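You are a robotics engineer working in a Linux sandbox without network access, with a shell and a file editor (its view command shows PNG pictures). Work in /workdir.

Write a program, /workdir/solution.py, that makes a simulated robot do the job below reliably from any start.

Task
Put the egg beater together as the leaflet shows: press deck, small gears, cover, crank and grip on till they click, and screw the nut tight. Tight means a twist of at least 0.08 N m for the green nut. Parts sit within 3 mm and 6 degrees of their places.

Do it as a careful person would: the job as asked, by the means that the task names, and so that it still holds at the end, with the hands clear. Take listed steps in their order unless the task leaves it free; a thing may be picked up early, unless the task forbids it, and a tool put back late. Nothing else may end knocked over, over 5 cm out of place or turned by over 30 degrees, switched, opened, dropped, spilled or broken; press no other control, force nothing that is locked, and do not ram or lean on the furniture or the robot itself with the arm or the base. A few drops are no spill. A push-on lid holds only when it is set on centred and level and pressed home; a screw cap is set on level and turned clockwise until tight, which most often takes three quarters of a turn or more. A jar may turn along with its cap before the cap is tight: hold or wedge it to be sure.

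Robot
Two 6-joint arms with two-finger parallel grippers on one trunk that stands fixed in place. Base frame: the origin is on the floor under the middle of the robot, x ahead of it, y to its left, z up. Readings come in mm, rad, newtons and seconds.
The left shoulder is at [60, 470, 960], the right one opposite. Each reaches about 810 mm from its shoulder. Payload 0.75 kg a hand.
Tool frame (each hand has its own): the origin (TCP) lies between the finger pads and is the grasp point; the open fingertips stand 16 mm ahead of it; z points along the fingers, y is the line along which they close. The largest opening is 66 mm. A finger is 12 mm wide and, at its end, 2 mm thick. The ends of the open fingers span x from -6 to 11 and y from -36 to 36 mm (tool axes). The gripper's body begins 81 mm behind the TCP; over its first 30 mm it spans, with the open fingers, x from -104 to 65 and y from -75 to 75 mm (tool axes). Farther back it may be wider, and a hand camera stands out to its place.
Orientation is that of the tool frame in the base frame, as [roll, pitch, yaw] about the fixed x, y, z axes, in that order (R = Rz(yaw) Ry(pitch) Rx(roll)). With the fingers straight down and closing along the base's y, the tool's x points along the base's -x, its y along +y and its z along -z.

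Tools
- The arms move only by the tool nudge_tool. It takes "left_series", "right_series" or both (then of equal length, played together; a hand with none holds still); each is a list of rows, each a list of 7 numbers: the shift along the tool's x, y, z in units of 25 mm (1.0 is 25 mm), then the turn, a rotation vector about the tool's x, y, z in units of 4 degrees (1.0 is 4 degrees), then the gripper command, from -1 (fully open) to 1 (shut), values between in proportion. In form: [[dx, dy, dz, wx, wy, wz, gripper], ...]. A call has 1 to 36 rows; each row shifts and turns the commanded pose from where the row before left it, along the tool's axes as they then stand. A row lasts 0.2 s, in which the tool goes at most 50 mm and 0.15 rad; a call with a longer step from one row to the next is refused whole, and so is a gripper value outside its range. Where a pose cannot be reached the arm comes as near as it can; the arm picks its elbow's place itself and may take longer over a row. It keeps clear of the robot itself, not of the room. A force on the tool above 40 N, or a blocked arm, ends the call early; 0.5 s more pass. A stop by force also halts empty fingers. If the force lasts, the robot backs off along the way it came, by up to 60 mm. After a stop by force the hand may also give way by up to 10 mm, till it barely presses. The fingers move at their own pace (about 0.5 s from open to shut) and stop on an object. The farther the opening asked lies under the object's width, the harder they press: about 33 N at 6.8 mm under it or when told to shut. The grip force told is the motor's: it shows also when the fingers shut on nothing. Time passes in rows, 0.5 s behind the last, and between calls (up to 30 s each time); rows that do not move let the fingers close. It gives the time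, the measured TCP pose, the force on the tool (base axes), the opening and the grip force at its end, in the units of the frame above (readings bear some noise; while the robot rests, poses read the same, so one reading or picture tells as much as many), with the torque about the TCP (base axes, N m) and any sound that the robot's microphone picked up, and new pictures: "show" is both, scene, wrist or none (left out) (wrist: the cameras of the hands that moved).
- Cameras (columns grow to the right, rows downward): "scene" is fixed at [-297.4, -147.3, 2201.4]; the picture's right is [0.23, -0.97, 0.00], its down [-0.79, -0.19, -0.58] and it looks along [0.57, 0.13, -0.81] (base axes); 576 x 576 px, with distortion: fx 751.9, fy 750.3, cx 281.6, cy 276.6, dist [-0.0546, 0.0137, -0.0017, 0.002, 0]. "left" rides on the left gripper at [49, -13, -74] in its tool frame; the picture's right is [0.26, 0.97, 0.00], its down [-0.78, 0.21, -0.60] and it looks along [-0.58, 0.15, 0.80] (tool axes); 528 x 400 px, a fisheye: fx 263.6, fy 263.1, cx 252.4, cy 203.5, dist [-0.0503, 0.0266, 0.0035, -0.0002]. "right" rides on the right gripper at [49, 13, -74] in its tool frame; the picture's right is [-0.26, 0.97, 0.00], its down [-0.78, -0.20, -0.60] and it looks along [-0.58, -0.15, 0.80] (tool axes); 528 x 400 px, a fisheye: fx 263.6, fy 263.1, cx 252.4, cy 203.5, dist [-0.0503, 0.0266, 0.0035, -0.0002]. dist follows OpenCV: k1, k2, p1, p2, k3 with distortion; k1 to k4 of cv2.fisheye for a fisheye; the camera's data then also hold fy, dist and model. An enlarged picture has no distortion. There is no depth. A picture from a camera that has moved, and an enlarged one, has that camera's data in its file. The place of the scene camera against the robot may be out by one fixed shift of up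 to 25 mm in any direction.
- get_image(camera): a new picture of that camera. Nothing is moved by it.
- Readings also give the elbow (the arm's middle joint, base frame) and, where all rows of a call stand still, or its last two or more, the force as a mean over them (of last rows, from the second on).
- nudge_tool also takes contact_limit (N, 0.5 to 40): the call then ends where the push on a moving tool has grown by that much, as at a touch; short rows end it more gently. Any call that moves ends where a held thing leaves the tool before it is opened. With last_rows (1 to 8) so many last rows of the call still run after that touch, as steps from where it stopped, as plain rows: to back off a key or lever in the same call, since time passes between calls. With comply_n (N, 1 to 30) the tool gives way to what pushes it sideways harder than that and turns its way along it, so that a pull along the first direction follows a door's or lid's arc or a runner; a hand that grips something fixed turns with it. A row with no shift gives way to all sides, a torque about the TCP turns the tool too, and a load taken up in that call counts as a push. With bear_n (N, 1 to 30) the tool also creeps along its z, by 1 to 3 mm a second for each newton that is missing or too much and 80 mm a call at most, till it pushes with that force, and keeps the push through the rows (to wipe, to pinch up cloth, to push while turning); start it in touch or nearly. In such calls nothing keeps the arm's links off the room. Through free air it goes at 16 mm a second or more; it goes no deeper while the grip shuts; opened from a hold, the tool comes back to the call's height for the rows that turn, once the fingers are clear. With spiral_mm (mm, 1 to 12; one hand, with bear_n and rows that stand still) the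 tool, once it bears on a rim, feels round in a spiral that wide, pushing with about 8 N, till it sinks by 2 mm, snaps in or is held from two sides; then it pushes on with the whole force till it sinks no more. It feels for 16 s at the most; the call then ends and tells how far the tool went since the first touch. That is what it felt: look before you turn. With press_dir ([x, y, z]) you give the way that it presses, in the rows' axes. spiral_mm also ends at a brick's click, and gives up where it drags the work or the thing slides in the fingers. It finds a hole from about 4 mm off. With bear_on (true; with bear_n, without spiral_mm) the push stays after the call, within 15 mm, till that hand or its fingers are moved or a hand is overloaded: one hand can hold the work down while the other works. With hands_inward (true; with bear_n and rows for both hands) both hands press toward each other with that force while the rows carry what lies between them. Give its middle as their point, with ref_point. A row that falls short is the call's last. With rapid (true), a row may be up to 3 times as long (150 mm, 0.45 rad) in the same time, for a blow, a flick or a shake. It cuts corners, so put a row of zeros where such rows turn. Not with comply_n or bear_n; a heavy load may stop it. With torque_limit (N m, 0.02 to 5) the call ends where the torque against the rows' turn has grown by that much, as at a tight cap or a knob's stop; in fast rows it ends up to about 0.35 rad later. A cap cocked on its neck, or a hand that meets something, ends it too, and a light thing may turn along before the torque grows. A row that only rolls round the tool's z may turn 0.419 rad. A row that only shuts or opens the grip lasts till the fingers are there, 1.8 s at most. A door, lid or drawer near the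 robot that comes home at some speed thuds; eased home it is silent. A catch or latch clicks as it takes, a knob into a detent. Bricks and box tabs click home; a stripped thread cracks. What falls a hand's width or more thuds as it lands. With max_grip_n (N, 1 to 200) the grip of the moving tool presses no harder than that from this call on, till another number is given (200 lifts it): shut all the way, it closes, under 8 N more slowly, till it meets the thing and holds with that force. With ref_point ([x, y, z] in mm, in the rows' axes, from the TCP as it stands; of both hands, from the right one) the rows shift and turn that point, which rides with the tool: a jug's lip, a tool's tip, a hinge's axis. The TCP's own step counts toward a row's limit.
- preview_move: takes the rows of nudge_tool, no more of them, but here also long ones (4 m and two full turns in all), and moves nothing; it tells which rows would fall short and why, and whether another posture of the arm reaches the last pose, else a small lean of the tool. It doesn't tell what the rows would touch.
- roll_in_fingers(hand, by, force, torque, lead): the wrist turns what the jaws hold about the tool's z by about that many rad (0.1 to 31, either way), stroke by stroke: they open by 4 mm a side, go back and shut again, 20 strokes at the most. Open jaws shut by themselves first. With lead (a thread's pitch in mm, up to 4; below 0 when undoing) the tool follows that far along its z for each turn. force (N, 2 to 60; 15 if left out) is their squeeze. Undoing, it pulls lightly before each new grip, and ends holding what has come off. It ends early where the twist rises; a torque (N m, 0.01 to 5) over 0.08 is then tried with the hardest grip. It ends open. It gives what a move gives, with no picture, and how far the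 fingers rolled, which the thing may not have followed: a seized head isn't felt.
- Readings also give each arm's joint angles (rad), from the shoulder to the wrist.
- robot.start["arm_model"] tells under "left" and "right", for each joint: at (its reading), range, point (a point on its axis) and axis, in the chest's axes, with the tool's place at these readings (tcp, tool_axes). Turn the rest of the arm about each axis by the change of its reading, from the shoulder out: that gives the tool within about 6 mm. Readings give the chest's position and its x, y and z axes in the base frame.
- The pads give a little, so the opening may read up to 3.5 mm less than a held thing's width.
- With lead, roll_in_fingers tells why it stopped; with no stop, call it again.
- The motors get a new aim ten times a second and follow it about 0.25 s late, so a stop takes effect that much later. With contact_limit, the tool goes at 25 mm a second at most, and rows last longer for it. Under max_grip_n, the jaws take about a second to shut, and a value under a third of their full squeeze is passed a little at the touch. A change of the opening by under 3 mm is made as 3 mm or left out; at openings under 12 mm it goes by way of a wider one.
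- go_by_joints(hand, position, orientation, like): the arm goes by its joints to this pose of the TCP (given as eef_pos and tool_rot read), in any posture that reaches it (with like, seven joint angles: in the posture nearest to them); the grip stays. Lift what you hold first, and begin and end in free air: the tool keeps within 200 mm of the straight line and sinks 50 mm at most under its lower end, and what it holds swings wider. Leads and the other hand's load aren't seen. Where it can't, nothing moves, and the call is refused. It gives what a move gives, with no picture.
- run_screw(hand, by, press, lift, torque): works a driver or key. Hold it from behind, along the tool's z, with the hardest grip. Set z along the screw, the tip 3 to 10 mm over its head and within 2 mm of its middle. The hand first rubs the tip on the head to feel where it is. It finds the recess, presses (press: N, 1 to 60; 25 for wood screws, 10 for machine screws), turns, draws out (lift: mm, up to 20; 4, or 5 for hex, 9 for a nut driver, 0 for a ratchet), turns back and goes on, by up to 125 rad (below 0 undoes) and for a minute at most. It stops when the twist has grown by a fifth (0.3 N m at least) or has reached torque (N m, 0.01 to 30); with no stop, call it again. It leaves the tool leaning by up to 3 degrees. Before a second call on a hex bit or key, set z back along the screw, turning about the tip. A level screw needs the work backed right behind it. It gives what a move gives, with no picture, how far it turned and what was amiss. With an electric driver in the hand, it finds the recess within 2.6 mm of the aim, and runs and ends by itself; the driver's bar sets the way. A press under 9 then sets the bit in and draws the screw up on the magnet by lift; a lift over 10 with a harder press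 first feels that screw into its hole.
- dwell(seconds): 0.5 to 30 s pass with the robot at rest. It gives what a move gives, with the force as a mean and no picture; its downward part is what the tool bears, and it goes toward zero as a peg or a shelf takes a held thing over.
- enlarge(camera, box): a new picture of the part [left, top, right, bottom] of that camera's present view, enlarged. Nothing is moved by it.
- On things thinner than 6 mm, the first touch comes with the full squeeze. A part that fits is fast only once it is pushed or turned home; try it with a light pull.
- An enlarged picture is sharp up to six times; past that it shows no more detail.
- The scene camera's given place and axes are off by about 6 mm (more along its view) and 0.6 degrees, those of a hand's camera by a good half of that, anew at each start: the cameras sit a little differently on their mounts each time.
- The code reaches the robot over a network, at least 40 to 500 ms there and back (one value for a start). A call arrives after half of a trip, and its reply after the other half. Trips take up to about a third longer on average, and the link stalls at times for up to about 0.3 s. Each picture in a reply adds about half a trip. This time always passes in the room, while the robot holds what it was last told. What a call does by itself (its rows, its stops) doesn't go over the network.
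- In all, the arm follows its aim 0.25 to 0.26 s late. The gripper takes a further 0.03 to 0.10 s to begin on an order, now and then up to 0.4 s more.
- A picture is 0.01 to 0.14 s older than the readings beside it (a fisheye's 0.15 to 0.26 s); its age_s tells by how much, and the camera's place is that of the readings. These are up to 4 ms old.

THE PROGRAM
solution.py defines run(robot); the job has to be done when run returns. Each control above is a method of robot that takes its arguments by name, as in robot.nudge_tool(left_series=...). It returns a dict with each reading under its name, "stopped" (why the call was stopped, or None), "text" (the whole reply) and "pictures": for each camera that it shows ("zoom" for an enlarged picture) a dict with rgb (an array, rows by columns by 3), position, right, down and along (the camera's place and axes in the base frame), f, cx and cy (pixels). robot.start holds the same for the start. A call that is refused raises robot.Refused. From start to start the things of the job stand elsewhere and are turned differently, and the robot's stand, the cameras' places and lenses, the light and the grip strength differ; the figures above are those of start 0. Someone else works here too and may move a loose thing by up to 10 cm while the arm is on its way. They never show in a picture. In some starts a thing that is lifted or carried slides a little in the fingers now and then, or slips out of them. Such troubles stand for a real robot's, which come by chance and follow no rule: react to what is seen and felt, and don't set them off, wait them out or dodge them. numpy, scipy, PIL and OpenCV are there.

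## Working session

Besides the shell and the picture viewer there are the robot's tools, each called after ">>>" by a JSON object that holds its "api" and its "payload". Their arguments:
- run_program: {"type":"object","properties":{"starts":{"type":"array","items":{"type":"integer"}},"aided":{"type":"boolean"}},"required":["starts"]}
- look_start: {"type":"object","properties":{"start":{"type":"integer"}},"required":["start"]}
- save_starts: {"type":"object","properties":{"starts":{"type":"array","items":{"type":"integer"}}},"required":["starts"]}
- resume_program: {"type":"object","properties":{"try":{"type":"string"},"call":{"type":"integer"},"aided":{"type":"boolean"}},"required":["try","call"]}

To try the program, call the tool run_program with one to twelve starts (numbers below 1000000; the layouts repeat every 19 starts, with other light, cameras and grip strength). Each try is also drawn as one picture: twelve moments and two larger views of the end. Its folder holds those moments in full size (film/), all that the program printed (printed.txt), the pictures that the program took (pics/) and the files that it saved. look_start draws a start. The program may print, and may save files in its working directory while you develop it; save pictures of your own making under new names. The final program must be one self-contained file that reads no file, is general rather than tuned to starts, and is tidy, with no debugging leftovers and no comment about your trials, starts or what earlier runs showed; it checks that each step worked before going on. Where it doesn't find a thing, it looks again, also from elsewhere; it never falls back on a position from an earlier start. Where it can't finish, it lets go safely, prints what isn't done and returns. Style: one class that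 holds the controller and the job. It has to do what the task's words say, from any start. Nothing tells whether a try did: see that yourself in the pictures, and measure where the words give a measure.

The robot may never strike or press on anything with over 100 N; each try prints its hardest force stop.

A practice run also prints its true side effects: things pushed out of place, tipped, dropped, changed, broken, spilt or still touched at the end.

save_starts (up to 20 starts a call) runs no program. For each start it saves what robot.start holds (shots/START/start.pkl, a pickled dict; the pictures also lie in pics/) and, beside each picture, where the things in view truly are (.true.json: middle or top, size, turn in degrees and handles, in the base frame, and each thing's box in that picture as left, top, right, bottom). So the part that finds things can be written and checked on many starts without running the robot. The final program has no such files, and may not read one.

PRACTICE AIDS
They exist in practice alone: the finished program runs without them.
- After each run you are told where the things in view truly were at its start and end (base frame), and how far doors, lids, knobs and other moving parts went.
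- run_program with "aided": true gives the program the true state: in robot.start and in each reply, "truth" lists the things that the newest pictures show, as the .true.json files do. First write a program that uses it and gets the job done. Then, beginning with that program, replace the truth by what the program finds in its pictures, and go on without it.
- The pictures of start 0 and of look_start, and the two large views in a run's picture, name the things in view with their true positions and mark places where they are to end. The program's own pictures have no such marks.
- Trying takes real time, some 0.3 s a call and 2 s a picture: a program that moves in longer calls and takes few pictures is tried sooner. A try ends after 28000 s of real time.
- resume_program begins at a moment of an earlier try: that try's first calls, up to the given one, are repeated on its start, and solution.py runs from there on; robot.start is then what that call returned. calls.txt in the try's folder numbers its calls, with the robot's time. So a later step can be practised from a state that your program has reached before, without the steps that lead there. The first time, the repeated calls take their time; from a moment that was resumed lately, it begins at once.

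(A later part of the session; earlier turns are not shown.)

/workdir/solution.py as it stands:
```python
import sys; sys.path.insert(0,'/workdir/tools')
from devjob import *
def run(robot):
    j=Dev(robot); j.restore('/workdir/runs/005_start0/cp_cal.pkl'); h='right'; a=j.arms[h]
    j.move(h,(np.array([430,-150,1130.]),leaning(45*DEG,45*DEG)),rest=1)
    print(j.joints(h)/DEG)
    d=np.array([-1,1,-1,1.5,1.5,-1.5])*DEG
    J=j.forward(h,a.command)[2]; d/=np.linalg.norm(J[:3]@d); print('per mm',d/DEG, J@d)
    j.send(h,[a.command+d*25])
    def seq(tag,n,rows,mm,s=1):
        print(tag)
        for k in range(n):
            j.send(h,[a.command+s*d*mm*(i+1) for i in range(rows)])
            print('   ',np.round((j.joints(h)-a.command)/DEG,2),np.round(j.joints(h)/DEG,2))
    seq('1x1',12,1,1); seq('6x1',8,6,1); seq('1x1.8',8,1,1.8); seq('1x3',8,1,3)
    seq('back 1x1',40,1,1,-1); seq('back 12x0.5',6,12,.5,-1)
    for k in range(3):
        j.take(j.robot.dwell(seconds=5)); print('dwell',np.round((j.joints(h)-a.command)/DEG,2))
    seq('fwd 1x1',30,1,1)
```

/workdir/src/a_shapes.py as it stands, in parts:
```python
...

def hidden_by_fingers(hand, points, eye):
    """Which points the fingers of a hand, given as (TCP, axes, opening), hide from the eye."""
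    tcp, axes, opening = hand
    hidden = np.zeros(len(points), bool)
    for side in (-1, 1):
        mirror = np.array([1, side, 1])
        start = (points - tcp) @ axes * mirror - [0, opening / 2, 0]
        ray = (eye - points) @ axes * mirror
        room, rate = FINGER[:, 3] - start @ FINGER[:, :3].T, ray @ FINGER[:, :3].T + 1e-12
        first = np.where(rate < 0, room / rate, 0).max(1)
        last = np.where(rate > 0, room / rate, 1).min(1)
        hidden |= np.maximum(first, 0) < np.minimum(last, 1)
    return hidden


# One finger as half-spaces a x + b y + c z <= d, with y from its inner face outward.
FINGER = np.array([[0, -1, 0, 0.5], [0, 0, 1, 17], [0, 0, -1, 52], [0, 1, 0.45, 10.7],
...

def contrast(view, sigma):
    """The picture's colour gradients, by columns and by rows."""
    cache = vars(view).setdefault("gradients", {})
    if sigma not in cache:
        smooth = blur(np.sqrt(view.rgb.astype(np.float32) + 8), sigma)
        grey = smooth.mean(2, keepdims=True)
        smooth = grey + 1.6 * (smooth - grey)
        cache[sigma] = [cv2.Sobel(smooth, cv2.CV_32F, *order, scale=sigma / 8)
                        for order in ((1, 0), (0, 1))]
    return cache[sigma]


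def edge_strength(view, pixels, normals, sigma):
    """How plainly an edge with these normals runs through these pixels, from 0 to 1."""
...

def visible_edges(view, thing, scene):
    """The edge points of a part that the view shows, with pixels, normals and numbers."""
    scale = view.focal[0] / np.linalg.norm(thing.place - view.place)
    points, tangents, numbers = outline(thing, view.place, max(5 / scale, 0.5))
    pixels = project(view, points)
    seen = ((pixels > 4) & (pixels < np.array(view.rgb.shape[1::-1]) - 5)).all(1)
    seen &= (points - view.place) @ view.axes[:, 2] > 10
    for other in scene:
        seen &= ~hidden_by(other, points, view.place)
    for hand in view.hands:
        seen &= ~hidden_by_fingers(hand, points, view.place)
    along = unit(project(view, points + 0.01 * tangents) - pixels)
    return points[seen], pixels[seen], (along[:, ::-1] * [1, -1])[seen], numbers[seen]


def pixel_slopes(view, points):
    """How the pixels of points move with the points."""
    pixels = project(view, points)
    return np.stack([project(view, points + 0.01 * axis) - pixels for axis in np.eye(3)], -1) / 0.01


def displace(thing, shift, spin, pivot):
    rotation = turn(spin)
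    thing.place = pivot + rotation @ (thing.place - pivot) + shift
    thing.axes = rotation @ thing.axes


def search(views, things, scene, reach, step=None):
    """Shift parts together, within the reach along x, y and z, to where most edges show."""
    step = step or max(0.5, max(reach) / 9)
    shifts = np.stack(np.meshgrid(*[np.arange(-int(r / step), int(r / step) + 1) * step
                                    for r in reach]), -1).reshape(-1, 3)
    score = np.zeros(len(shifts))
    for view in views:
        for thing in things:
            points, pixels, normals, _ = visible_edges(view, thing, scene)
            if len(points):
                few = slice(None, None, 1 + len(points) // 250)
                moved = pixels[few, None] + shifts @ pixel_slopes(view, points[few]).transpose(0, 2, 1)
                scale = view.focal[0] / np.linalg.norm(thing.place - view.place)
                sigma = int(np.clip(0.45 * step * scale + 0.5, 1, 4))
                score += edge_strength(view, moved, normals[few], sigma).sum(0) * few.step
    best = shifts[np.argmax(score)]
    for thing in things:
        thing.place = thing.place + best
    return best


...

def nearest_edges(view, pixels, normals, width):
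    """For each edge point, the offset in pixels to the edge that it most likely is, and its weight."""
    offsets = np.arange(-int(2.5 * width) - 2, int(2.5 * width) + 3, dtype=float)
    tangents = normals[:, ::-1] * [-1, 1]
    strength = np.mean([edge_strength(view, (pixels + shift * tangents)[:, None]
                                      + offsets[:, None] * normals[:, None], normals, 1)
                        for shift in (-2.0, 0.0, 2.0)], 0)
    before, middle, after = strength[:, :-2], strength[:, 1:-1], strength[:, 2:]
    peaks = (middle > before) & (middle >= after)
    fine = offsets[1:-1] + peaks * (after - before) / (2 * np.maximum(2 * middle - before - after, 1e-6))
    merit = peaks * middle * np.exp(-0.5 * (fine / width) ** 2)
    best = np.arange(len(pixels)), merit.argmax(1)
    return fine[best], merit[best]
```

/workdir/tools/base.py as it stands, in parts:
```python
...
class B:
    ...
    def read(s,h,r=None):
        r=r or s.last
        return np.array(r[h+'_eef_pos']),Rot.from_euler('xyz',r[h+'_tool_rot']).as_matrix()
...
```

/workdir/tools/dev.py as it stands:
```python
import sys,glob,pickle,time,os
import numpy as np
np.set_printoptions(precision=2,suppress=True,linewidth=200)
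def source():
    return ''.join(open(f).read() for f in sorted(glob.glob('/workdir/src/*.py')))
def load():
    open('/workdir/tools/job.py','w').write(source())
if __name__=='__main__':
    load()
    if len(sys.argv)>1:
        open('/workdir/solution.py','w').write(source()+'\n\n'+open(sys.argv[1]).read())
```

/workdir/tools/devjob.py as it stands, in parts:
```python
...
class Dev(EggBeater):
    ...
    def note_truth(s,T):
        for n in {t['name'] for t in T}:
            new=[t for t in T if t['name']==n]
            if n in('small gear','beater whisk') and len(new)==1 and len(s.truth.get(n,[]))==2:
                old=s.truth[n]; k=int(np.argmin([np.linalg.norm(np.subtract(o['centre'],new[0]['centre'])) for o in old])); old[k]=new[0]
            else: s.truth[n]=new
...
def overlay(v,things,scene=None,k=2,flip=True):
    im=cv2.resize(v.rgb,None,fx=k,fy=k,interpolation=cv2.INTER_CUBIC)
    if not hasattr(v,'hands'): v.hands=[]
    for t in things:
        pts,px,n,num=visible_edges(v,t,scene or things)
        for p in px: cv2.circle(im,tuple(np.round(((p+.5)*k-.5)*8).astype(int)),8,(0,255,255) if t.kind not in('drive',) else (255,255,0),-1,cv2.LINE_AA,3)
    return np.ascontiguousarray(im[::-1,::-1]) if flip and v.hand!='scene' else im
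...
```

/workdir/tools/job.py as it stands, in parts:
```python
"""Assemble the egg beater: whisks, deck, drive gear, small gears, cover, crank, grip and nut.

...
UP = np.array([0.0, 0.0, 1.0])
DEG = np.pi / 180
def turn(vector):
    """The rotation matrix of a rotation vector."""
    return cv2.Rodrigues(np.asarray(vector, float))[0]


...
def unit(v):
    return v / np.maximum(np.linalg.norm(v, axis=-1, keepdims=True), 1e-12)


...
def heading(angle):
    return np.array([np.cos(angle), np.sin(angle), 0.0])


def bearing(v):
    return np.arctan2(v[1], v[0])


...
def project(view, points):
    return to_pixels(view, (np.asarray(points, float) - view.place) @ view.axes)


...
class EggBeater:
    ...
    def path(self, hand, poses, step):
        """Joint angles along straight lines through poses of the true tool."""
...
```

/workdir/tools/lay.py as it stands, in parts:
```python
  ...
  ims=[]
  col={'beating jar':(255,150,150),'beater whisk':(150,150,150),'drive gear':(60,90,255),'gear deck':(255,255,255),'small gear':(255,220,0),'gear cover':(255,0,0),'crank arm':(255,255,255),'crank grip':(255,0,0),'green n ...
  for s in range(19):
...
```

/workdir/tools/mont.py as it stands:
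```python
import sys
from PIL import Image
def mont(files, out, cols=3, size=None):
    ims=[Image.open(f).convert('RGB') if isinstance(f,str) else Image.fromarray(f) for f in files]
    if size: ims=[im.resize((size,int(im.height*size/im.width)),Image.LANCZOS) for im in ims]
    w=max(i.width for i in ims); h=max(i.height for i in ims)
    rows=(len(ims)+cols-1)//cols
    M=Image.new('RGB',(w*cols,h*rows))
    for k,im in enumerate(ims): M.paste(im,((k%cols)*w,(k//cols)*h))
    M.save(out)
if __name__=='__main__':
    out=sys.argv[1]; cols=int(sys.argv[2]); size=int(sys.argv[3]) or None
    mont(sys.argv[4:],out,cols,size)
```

View /workdir/v/a.png

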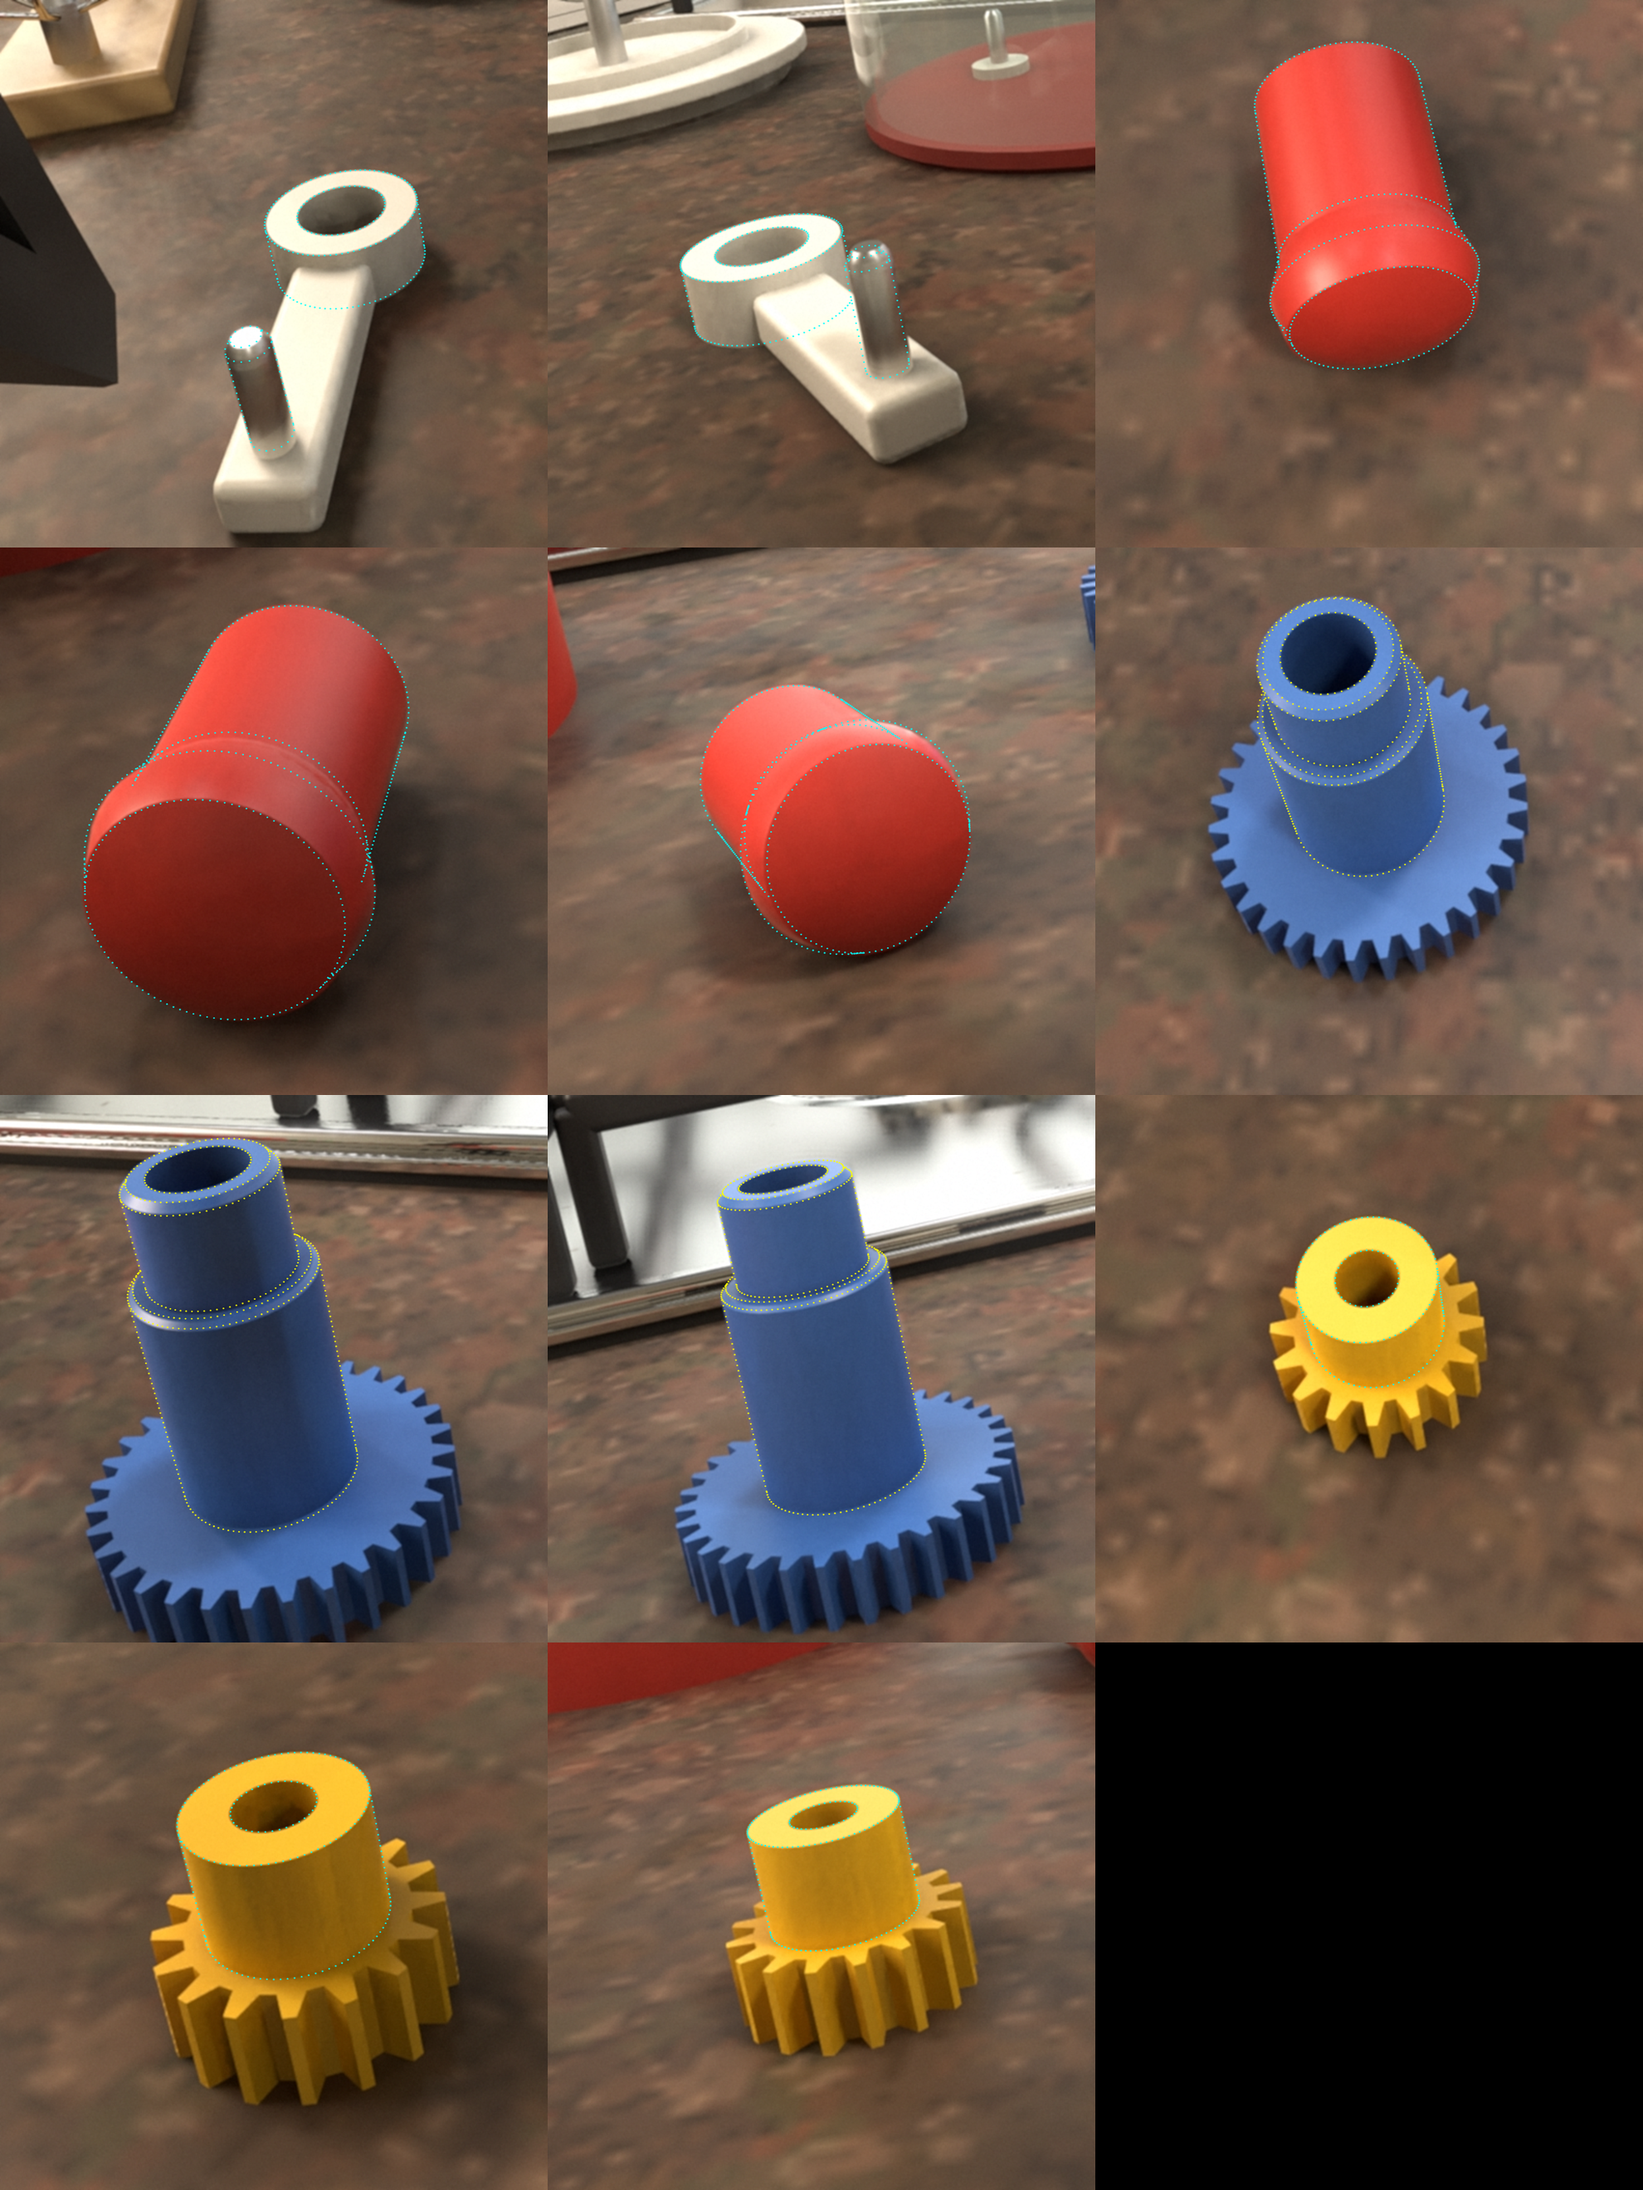

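```bash
cd /workdir
python3 - <<'EOF'
s=open('src/a_shapes.py').read()
head='''

def circle(x, y, radius, z):
    """The corners of a level circle; the radius may be a function of the angle."""
    angles = np.linspace(0, 2 * np.pi, 193)
    radii = radius(angles) if callable(radius) else radius
    return np.c_[x + radii * np.cos(angles), y + radii * np.sin(angles), z + 0 * angles]


def teeth(count):
    """The edges of a gear's teeth."""
    pitch = 0.625 * count
    tooth = np.array([[pitch - 1.55, -1.15, 8], [pitch + 1.25, -0.42, 8], [pitch + 1.25, 0.42, 8],
                      [pitch - 1.55, 1.15, 8]])
    edges = [tooth, (tooth - 8 * UP)[1:3], [tooth[1], tooth[1] - 8 * UP], [tooth[2], tooth[2] - 8 * UP]]
    return [edge @ turn([0, 0, 2 * np.pi * k / count]) for k in range(count) for edge in edges]


def shape(lathes, edges=(), blocks=(), bulk=(), period=0.0):
    """A part's form, with its origin in the middle of its foot.

    lathes: (x, [(radius, z), ...]), turned solids that show edges and hide things.
    edges: further edges, each as a chain of corners.
    blocks: (x, radius, low z, high z), further cylinders that hide things.
    bulk: further such cylinders, which are only in the hands' way.
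    period: the turn after which the part looks the same; 0 if it is round.
    """
    edges, blocks, cones = list(edges), list(blocks), []
    for x, profile in lathes:
        edges += [circle(x, 0, radius, z) for radius, z in profile]
        for (r0, z0), (r1, z1) in zip(profile, profile[1:]):
            if z1 > z0:
                cones.append((x, r0, z0, r1, z1))
                blocks.append((x, min(r0, r1), z0, z1))
    points, tangents = map(np.concatenate, zip(*[along(edge) for edge in edges]))
    return Record(points=points, tangents=tangents, cones=cones, blocks=blocks,
                  bulk=blocks + list(bulk), period=period)


def along(corners, gap=0.5):
    """Evenly spaced points on a chain of corners, and its direction there."""
    corners = np.asarray(corners, float)
    steps = np.diff(corners, axis=0)
    ends = np.cumsum(np.linalg.norm(steps, axis=1))
    count = max(1, round(ends[-1] / gap))
    at = (np.arange(count) + 0.5) * ends[-1] / count
    piece = np.searchsorted(ends, at)
    tangents = unit(steps[piece])
    return corners[piece + 1] - tangents * (ends[piece] - at)[:, None], tangents


def flutes(angles):
    return 12.75 + 0.45 * np.cos(12 * angles)


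SIDES = (-30.0, 30.0)
SHAPES = {
    "jar": shape([(x, [(7.5, 4.3), (7.5, 7.3), (2, 7.3), (2, 21), (1.3, 23)]) for x in SIDES],
                 [circle(0, 0, radius, z) for radius, z in ((64, 0), (64, 4), (64, 92), (61, 92))],
                 bulk=[(0, 64, 0, 92)], period=np.pi),
    "rack": shape([], [[(-60, -26, 14), (60, -26, 14), (60, 26, 14), (-60, 26, 14), (-60, -26, 14)]],
                  bulk=[(x, 29, 0, 14) for x in (-42, -14, 14, 42)] + [(x, 3, 0, 30) for x in (-38, 38)],
                  period=np.pi),
    "whisk": shape([(0, [(6.5, 0), (6.5, 16), (3, 20.3), (3, 104.3), (1.1, 108)])],
                   bulk=[(0, 25, 12, 62), (0, 12, 62, 75)]),
    "deck": shape([(0, [(60, 0), (60, 7.2), (66, 7.2), (66, 12)]),
                   (0, [(5, 12), (5, 57), (4, 58), (3, 58), (3, 68.6), (1.8, 70)])],
                  [circle(x, 0, 3.65, 12) for x in SIDES] + [circle(0, 0, 43.5, 18.5), circle(0, 0, 46.5, 17.5)],
                  bulk=[(0, 46.5, 12, 18.5)], period=np.pi),
    "drive": shape([(0, [(10, 8), (10, 33.5), (9.3, 34.2), (8, 34.2), (8, 45.2), (7.2, 46)])],
                   [circle(0, 0, 5.3, 46), *teeth(32)], [(0, 19.5, 0, 8)], [(0, 21, 0, 8)], np.pi / 16),
    "gear": shape([(0, [(7, 8), (7, 18)])], [circle(0, 0, 3.15, 18), *teeth(16)],
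                  [(0, 9.5, 0, 8)], [(0, 11, 0, 8)], np.pi / 8),
    "cover": shape([(0, [(51, 0), (51, 23), (50, 24), (16, 24), (16, 32), (15, 33)])],
                   [circle(0, 0, 10.6, 33)]),
    "crank": shape([(0, [(14.1, 0), (14.1, 12)]), (50, [(3, 8.2), (3, 24.2), (2.1, 25.5)])],
                   [circle(0, 0, 8.2, 12)] + [[(14, y, z), (58, y, z)] for y in (-7, 7) for z in (0.5, 7.7)],
                   [(x, 6.9, 0, 7.6) for x in range(13, 55, 5)], [(53, 9.5, 0, 8)], 2 * np.pi),
    "grip": shape([(0, [(9.15, 0), (9.15, 20.5), (10.55, 24.5), (9.3, 28.5)])], bulk=[(0, 10.6, 21, 29)]),
    "nut": shape([], [circle(0, 0, flutes, 0), circle(0, 0, flutes, 13), circle(0, 0, 10, 16)]
                 + [[13.2 * heading(k * np.pi / 6) + z * UP for z in (0, 13)] for k in range(12)],
                 [(0, 12.2, 0, 13), (0, 10, 13, 16)], [(0, 13.2, 0, 14)], np.pi / 6),
}


def part(kind, place, axes=np.eye(3)):
    return Record(kind=kind, place=np.array(place, float), axes=np.array(axes, float))


def outline(thing, eye, stride):
    """Points along a part's edges as seen from the eye, and their tangents."""
    model = SHAPES[thing.kind]
    eye = (eye - thing.place) @ thing.axes
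    pieces = [(model.points, model.tangents)]
    for x, r0, z0, r1, z1 in model.cones:
        toward = eye - [x, 0, z0]
        cosine = (r0 + (r1 - r0) / (z1 - z0) * toward[2]) / np.hypot(*toward[:2])
        for side in (-1, 1) * (abs(cosine) < 0.9).item():
            out = heading(bearing(toward) + side * np.arccos(cosine))
            pieces.append(along([[x, 0, z0] + r0 * out, [x, 0, z1] + r1 * out]))
    points, tangents = (np.concatenate(piece)[::stride] for piece in zip(*pieces))
    return thing.place + points @ thing.axes.T, tangents @ thing.axes.T


def hidden_by(thing, points, eye):
    """Which points a part hides from the eye."""
    start = (points - thing.place) @ thing.axes
    ray = (eye - points) @ thing.axes + 1e-9
    hidden = np.zeros(len(points), bool)
    for x, radius, low, high in SHAPES[thing.kind].blocks:
        ends = (np.array([[low + 0.03], [high - 0.03]]) - start[:, 2]) / ray[:, 2]
        first, last = np.maximum(ends.min(0), 0), np.minimum(ends.max(0), 1)
        flat = start[:, :2] - [x, 0]
        nearest = np.clip(-(flat * ray[:, :2]).sum(1) / (ray[:, :2] ** 2).sum(1), first, last)
        hidden |= (first < last) & (np.linalg.norm(flat + nearest[:, None] * ray[:, :2], axis=1)
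                                    < radius - 0.05)
    return hidden


def distance_to(thing, points):
    """How far points are from a part; below 0 inside it."""
    local = (points - thing.place) @ thing.axes
    gaps = []
    for x, radius, low, high in SHAPES[thing.kind].bulk:
        aside = np.hypot(local[:, 0] - x, local[:, 1]) - radius
        over = np.maximum(low - local[:, 2], local[:, 2] - high)
        gaps.append(np.where(np.minimum(aside, over) > 0, np.hypot(aside, over), np.maximum(aside, over)))
    return np.min(gaps, axis=0)


# The fingertip's lower corner, and one finger as half-spaces a x + b y + c z <= d with y from its
# inner face outward, both in the tool's axes.
TIP = np.array([8.5, 0.0, 15.5])
FINGER = np.array([[0, -1, 0, 0.5], [0, 0, 1, 17], [0, 0, -1, 52], [0, 1, 0.45, 10.7],
                   [1, 0, 0.28, 14], [-1, 0, 0.36, 10.5]])


def box(*sides, gap=12):
    """Points that fill a box."""
    return np.stack(np.meshgrid(*[np.linspace(low, high, 2 + int((high - low) / gap))
                                  for low, high in sides]), -1).reshape(-1, 3)


FINGER_POINTS = np.concatenate([
    box((-3.5 - 0.36 * back, 8.5 + 0.3 * back), (0, min(2.3 + 0.43 * back, 27)), (15.5 - back,) * 2,
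        gap=4 + back / 8) for back in (0, 3, 6, 10, 14, 19, 24, 30, 37, 45, 53, 62, 75)])
BODY_POINTS = np.concatenate([box((40, 64), (-24, 24), (-90, -69)), box((-112, -55), (-24, 24), (-134, -95), gap=20),
                              box((-30, 28), (-72, 72), (-110, -70), gap=20),
                              box((-30, 30), (-30, 30), (-230, -130), gap=31)])


def hand_points(opening):
    """Points that stand for a hand, in the tool's axes."""
    finger = FINGER_POINTS + [0, opening / 2, 0]
    return np.concatenate([finger, finger * [1, -1, 1], BODY_POINTS])


def part_points(thing):
    """Points that stand for a part."""
    rims = [circle(x, 0, radius, z)[::8] for x, radius, *levels in SHAPES[thing.kind].bulk for z in levels]
    return thing.place + np.concatenate(rims) @ thing.axes.T


'''
a=s.index('def hidden_by_fingers'); b=s.index('# One finger as half-spaces'); c=s.index('def contrast'); d=s.index('def visible_edges'); e=s.index('def pixel_slopes'); f=s.index('def search'); g=s.index('def nearest_edges')
new=head+s[a:b]+s[c:d]+'''def visible_edges(view, thing, scene):
    """The edge points of a part that the view shows, with their pixels and normals."""
    scale = view.focal[0] / np.linalg.norm(thing.place - view.place)
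    points, tangents = outline(thing, view.place, max(1, round(9 / scale)))
    pixels = project(view, points)
    seen = ((pixels > 4) & (pixels < np.array(view.rgb.shape[1::-1]) - 5)).all(1)
    seen &= (points - view.place) @ view.axes[:, 2] > 10
    for other in scene:
        seen[seen] = ~hidden_by(other, points[seen], view.place)
    for hand in view.hands:
        seen[seen] = ~hidden_by_fingers(hand, points[seen], view.place)
    ahead = unit(project(view, points + 0.01 * tangents) - pixels)
    return points[seen], pixels[seen], (ahead[:, ::-1] * [1, -1])[seen]


'''+s[e:f]+'''def search(views, things, scene, reach, spins=(UP * 0,)):
    """Shift parts together, within the reach along x, y and z, and turn them to where most edges show."""
    step = max(0.4, max(reach) / 10)
    shifts = np.stack(np.meshgrid(*[np.arange(-int(r / step), int(r / step) + 1) * step
                                    for r in reach]), -1).reshape(-1, 3)
    scores = np.zeros((len(spins), len(shifts)))
    pivot = things[0].place
    for score, spin in zip(scores, spins):
        for thing in things:
            displace(thing, 0, spin, pivot)
        for view in views:
            for thing in things:
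                points, pixels, normals = visible_edges(view, thing, scene)
                if len(points):
                    few = slice(None, None, 1 + len(points) // 200)
                    moved = pixels[few, None] + shifts @ pixel_slopes(view, points[few]).transpose(0, 2, 1)
                    scale = view.focal[0] / np.linalg.norm(thing.place - view.place)
                    sigma = int(np.clip(0.45 * step * scale + 0.5, 1, 4))
                    score += (edge_strength(view, moved, normals[few], sigma) - 0.15).sum(0) * few.step
        for thing in things:
            displace(thing, 0, -spin, pivot)
    spin, shift = np.unravel_index(scores.argmax(), scores.shape)
    for thing in things:
        displace(thing, shifts[shift], spins[spin], pivot)


def yaws(span, step):
    """Turns about the vertical, spread over the span."""
    count = max(1, round(span / step))
    return (np.arange(count) - count // 2)[:, None] * span / count * UP


def fit(views, groups, scene, widths=(0.8, 0.5, 0.3, 0.2, 0.12, 0.12), slack=3.0):
    """Move groups of parts, and all views but the first a little, until the edges lie on those seen.

    A group is (parts, pivot, spreads of the shift and the turn in base axes). For each group and
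    view, the number of edge points found and the number sought are returned.
    """
    loose = slack * np.array([0.25] * 3 + [0.05 * DEG] * 3)
    spreads = np.concatenate([group[2] for group in groups] + [0 * loose] + [loose] * (len(views) - 1))
    total = np.zeros(len(spreads))
    found = np.zeros((len(groups), len(views), 2))
    for width in widths:
        normal, pull = np.eye(len(total)), -total
        found[:] = 0
        for v, view in enumerate(views):
            for g, (things, pivot, _) in enumerate(groups):
                for thing in things:
                    points, pixels, normals = visible_edges(view, thing, scene)
                    if not len(points):
                        continue
                    slopes = np.einsum("na,nai->ni", normals, pixel_slopes(view, points))
                    scale = np.linalg.norm(slopes, axis=1).mean()
                    offsets, weights = nearest_edges(view, pixels, normals, max(width * scale, 1.0))
                    found[g, v] += (weights > 0.2).sum(), len(points)
                    rows = np.zeros((len(points), len(total)))
                    rows[:, 6 * g:6 * g + 6] = np.c_[slopes, np.cross(points - pivot, slopes)]
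                    at = 6 * (len(groups) + v)
                    rows[:, at:at + 6] = -np.c_[slopes, np.cross(points - view.place, slopes)]
                    rows *= spreads
                    weights = weights / max(width * scale, 1.5) ** 2
                    normal += (rows * weights[:, None]).T @ rows
                    pull = pull + rows.T @ (weights * offsets)
        step = np.linalg.solve(normal, pull)
        total = total + step
        step = (step * spreads).reshape(-1, 6)
        for (things, pivot, _), change in zip(groups, step):
            for thing in things:
                displace(thing, change[:3], change[3:], pivot)
        for view, change in zip(views, step[len(groups):]):
            displace(view, change[:3], change[3:], view.place)
    return found


'''+s[g:]
open('src/a_shapes.py','w').write(new)
s=open('tools/devjob.py').read()
s=s.replace("pts,px,n,num=visible_edges","pts,px,n=visible_edges")
open('tools/devjob.py','w').write(s)
EOF
cat > tools/meas.py <<'EOF'
import sys; sys.path.insert(0,'/workdir/tools')
from devjob import *
K=pickle.load(open('runs/005_start0/kept.pkl','rb')); V=K['views']; T=K['truth']
for v in V: v.hands=[(*v.tool,v.opening)]
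names=dict(drive='drive gear',gear='small gear',grip='crank grip',nut='green nut',cover='gear cover',crank='crank arm',deck='gear deck',whisk='beater whisk',jar='beating jar',rack='whisk rack')
def start(kind):
    t=T[names[kind]][1 if kind=='whisk' else 0]; c=np.array(t['centre']); yaw=t['yaw']*DEG
    c[:2]+=[-0.0075*c[1]-1,0.0075*c[0]+2.5]; R=turn([0,0,yaw]); p=np.array([c[0],c[1],t['foot_top_z'][0]])
    if kind=='crank': p-=23*R[:,0]
    if kind=='grip':
        R=turn([0,0,yaw-np.pi/2-10*DEG])@turn([0,87*DEG,0]); p=c-15*R[:,2]
    return part(kind,p,R),[v for v in V if v.tag==names[kind.replace('rack','whisk')].replace(' ','_')]
if __name__=='__main__':
    ims=[]
    for kind in sys.argv[1:]:
        t,vs=start(kind); t0=time.time(); y0=bearing(t.axes[:,0])
        per=SHAPES[kind].period
        search(vs,[t],[t],(7,7,0)); sp=[3,3,0.7,0,0,.1] if kind!='grip' else [3,3,1,.05,.05,.2]
        if 0<per<1: search(vs,[t],[t],(1,1,1),yaws(per,per/8))
        if kind=='whisk': sp=[3,3,.5,.02,.02,0]
        f=fit(vs,[([t],t.place.copy(),sp)],[t],widths=(1.5,1,.8,.5,.3,.2,.2))
        print(kind,t.place,(bearing(t.axes[:,0])-y0)/DEG,t.axes[:,2],f[0].tolist(),time.time()-t0)
        ims+=[overlay(v,[t]) for v in vs]
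    mont(ims,'v/a.png',3,600)
EOF
python3 tools/dev.py; python3 tools/meas.py gear drive nut crank rack
```

```text
gear [ 407.   -258.28  900.72] 7.401142536393317 [0. 0. 1.] [[678.0, 756.0], [673.0, 728.0], [538.0, 752.0]] 0.8530271053314209
drive [ 566.09 -329.18  902.22] 3.4633442227930513 [0. 0. 1.] [[1522.0, 1795.0], [1456.0, 1600.0], [1467.0, 1677.0]] 1.2146410942077637
nut [ 395.86 -158.82  902.71] 0.06588985496966177 [0. 0. 1.] [[416.0, 591.0], [380.0, 525.0], [368.0, 548.0]] 0.9062397480010986
crank [420.74  41.48 901.93] -0.0024230624532325003 [0. 0. 1.] [[313.0, 382.0], [307.0, 369.0]] 0.2877516746520996
rack [400.76 200.47 898.77] 0.843712167224654 [0. 0. 1.] [[152.0, 169.0], [106.0, 118.0], [111.0, 132.0]] 0.18427157402038574
```

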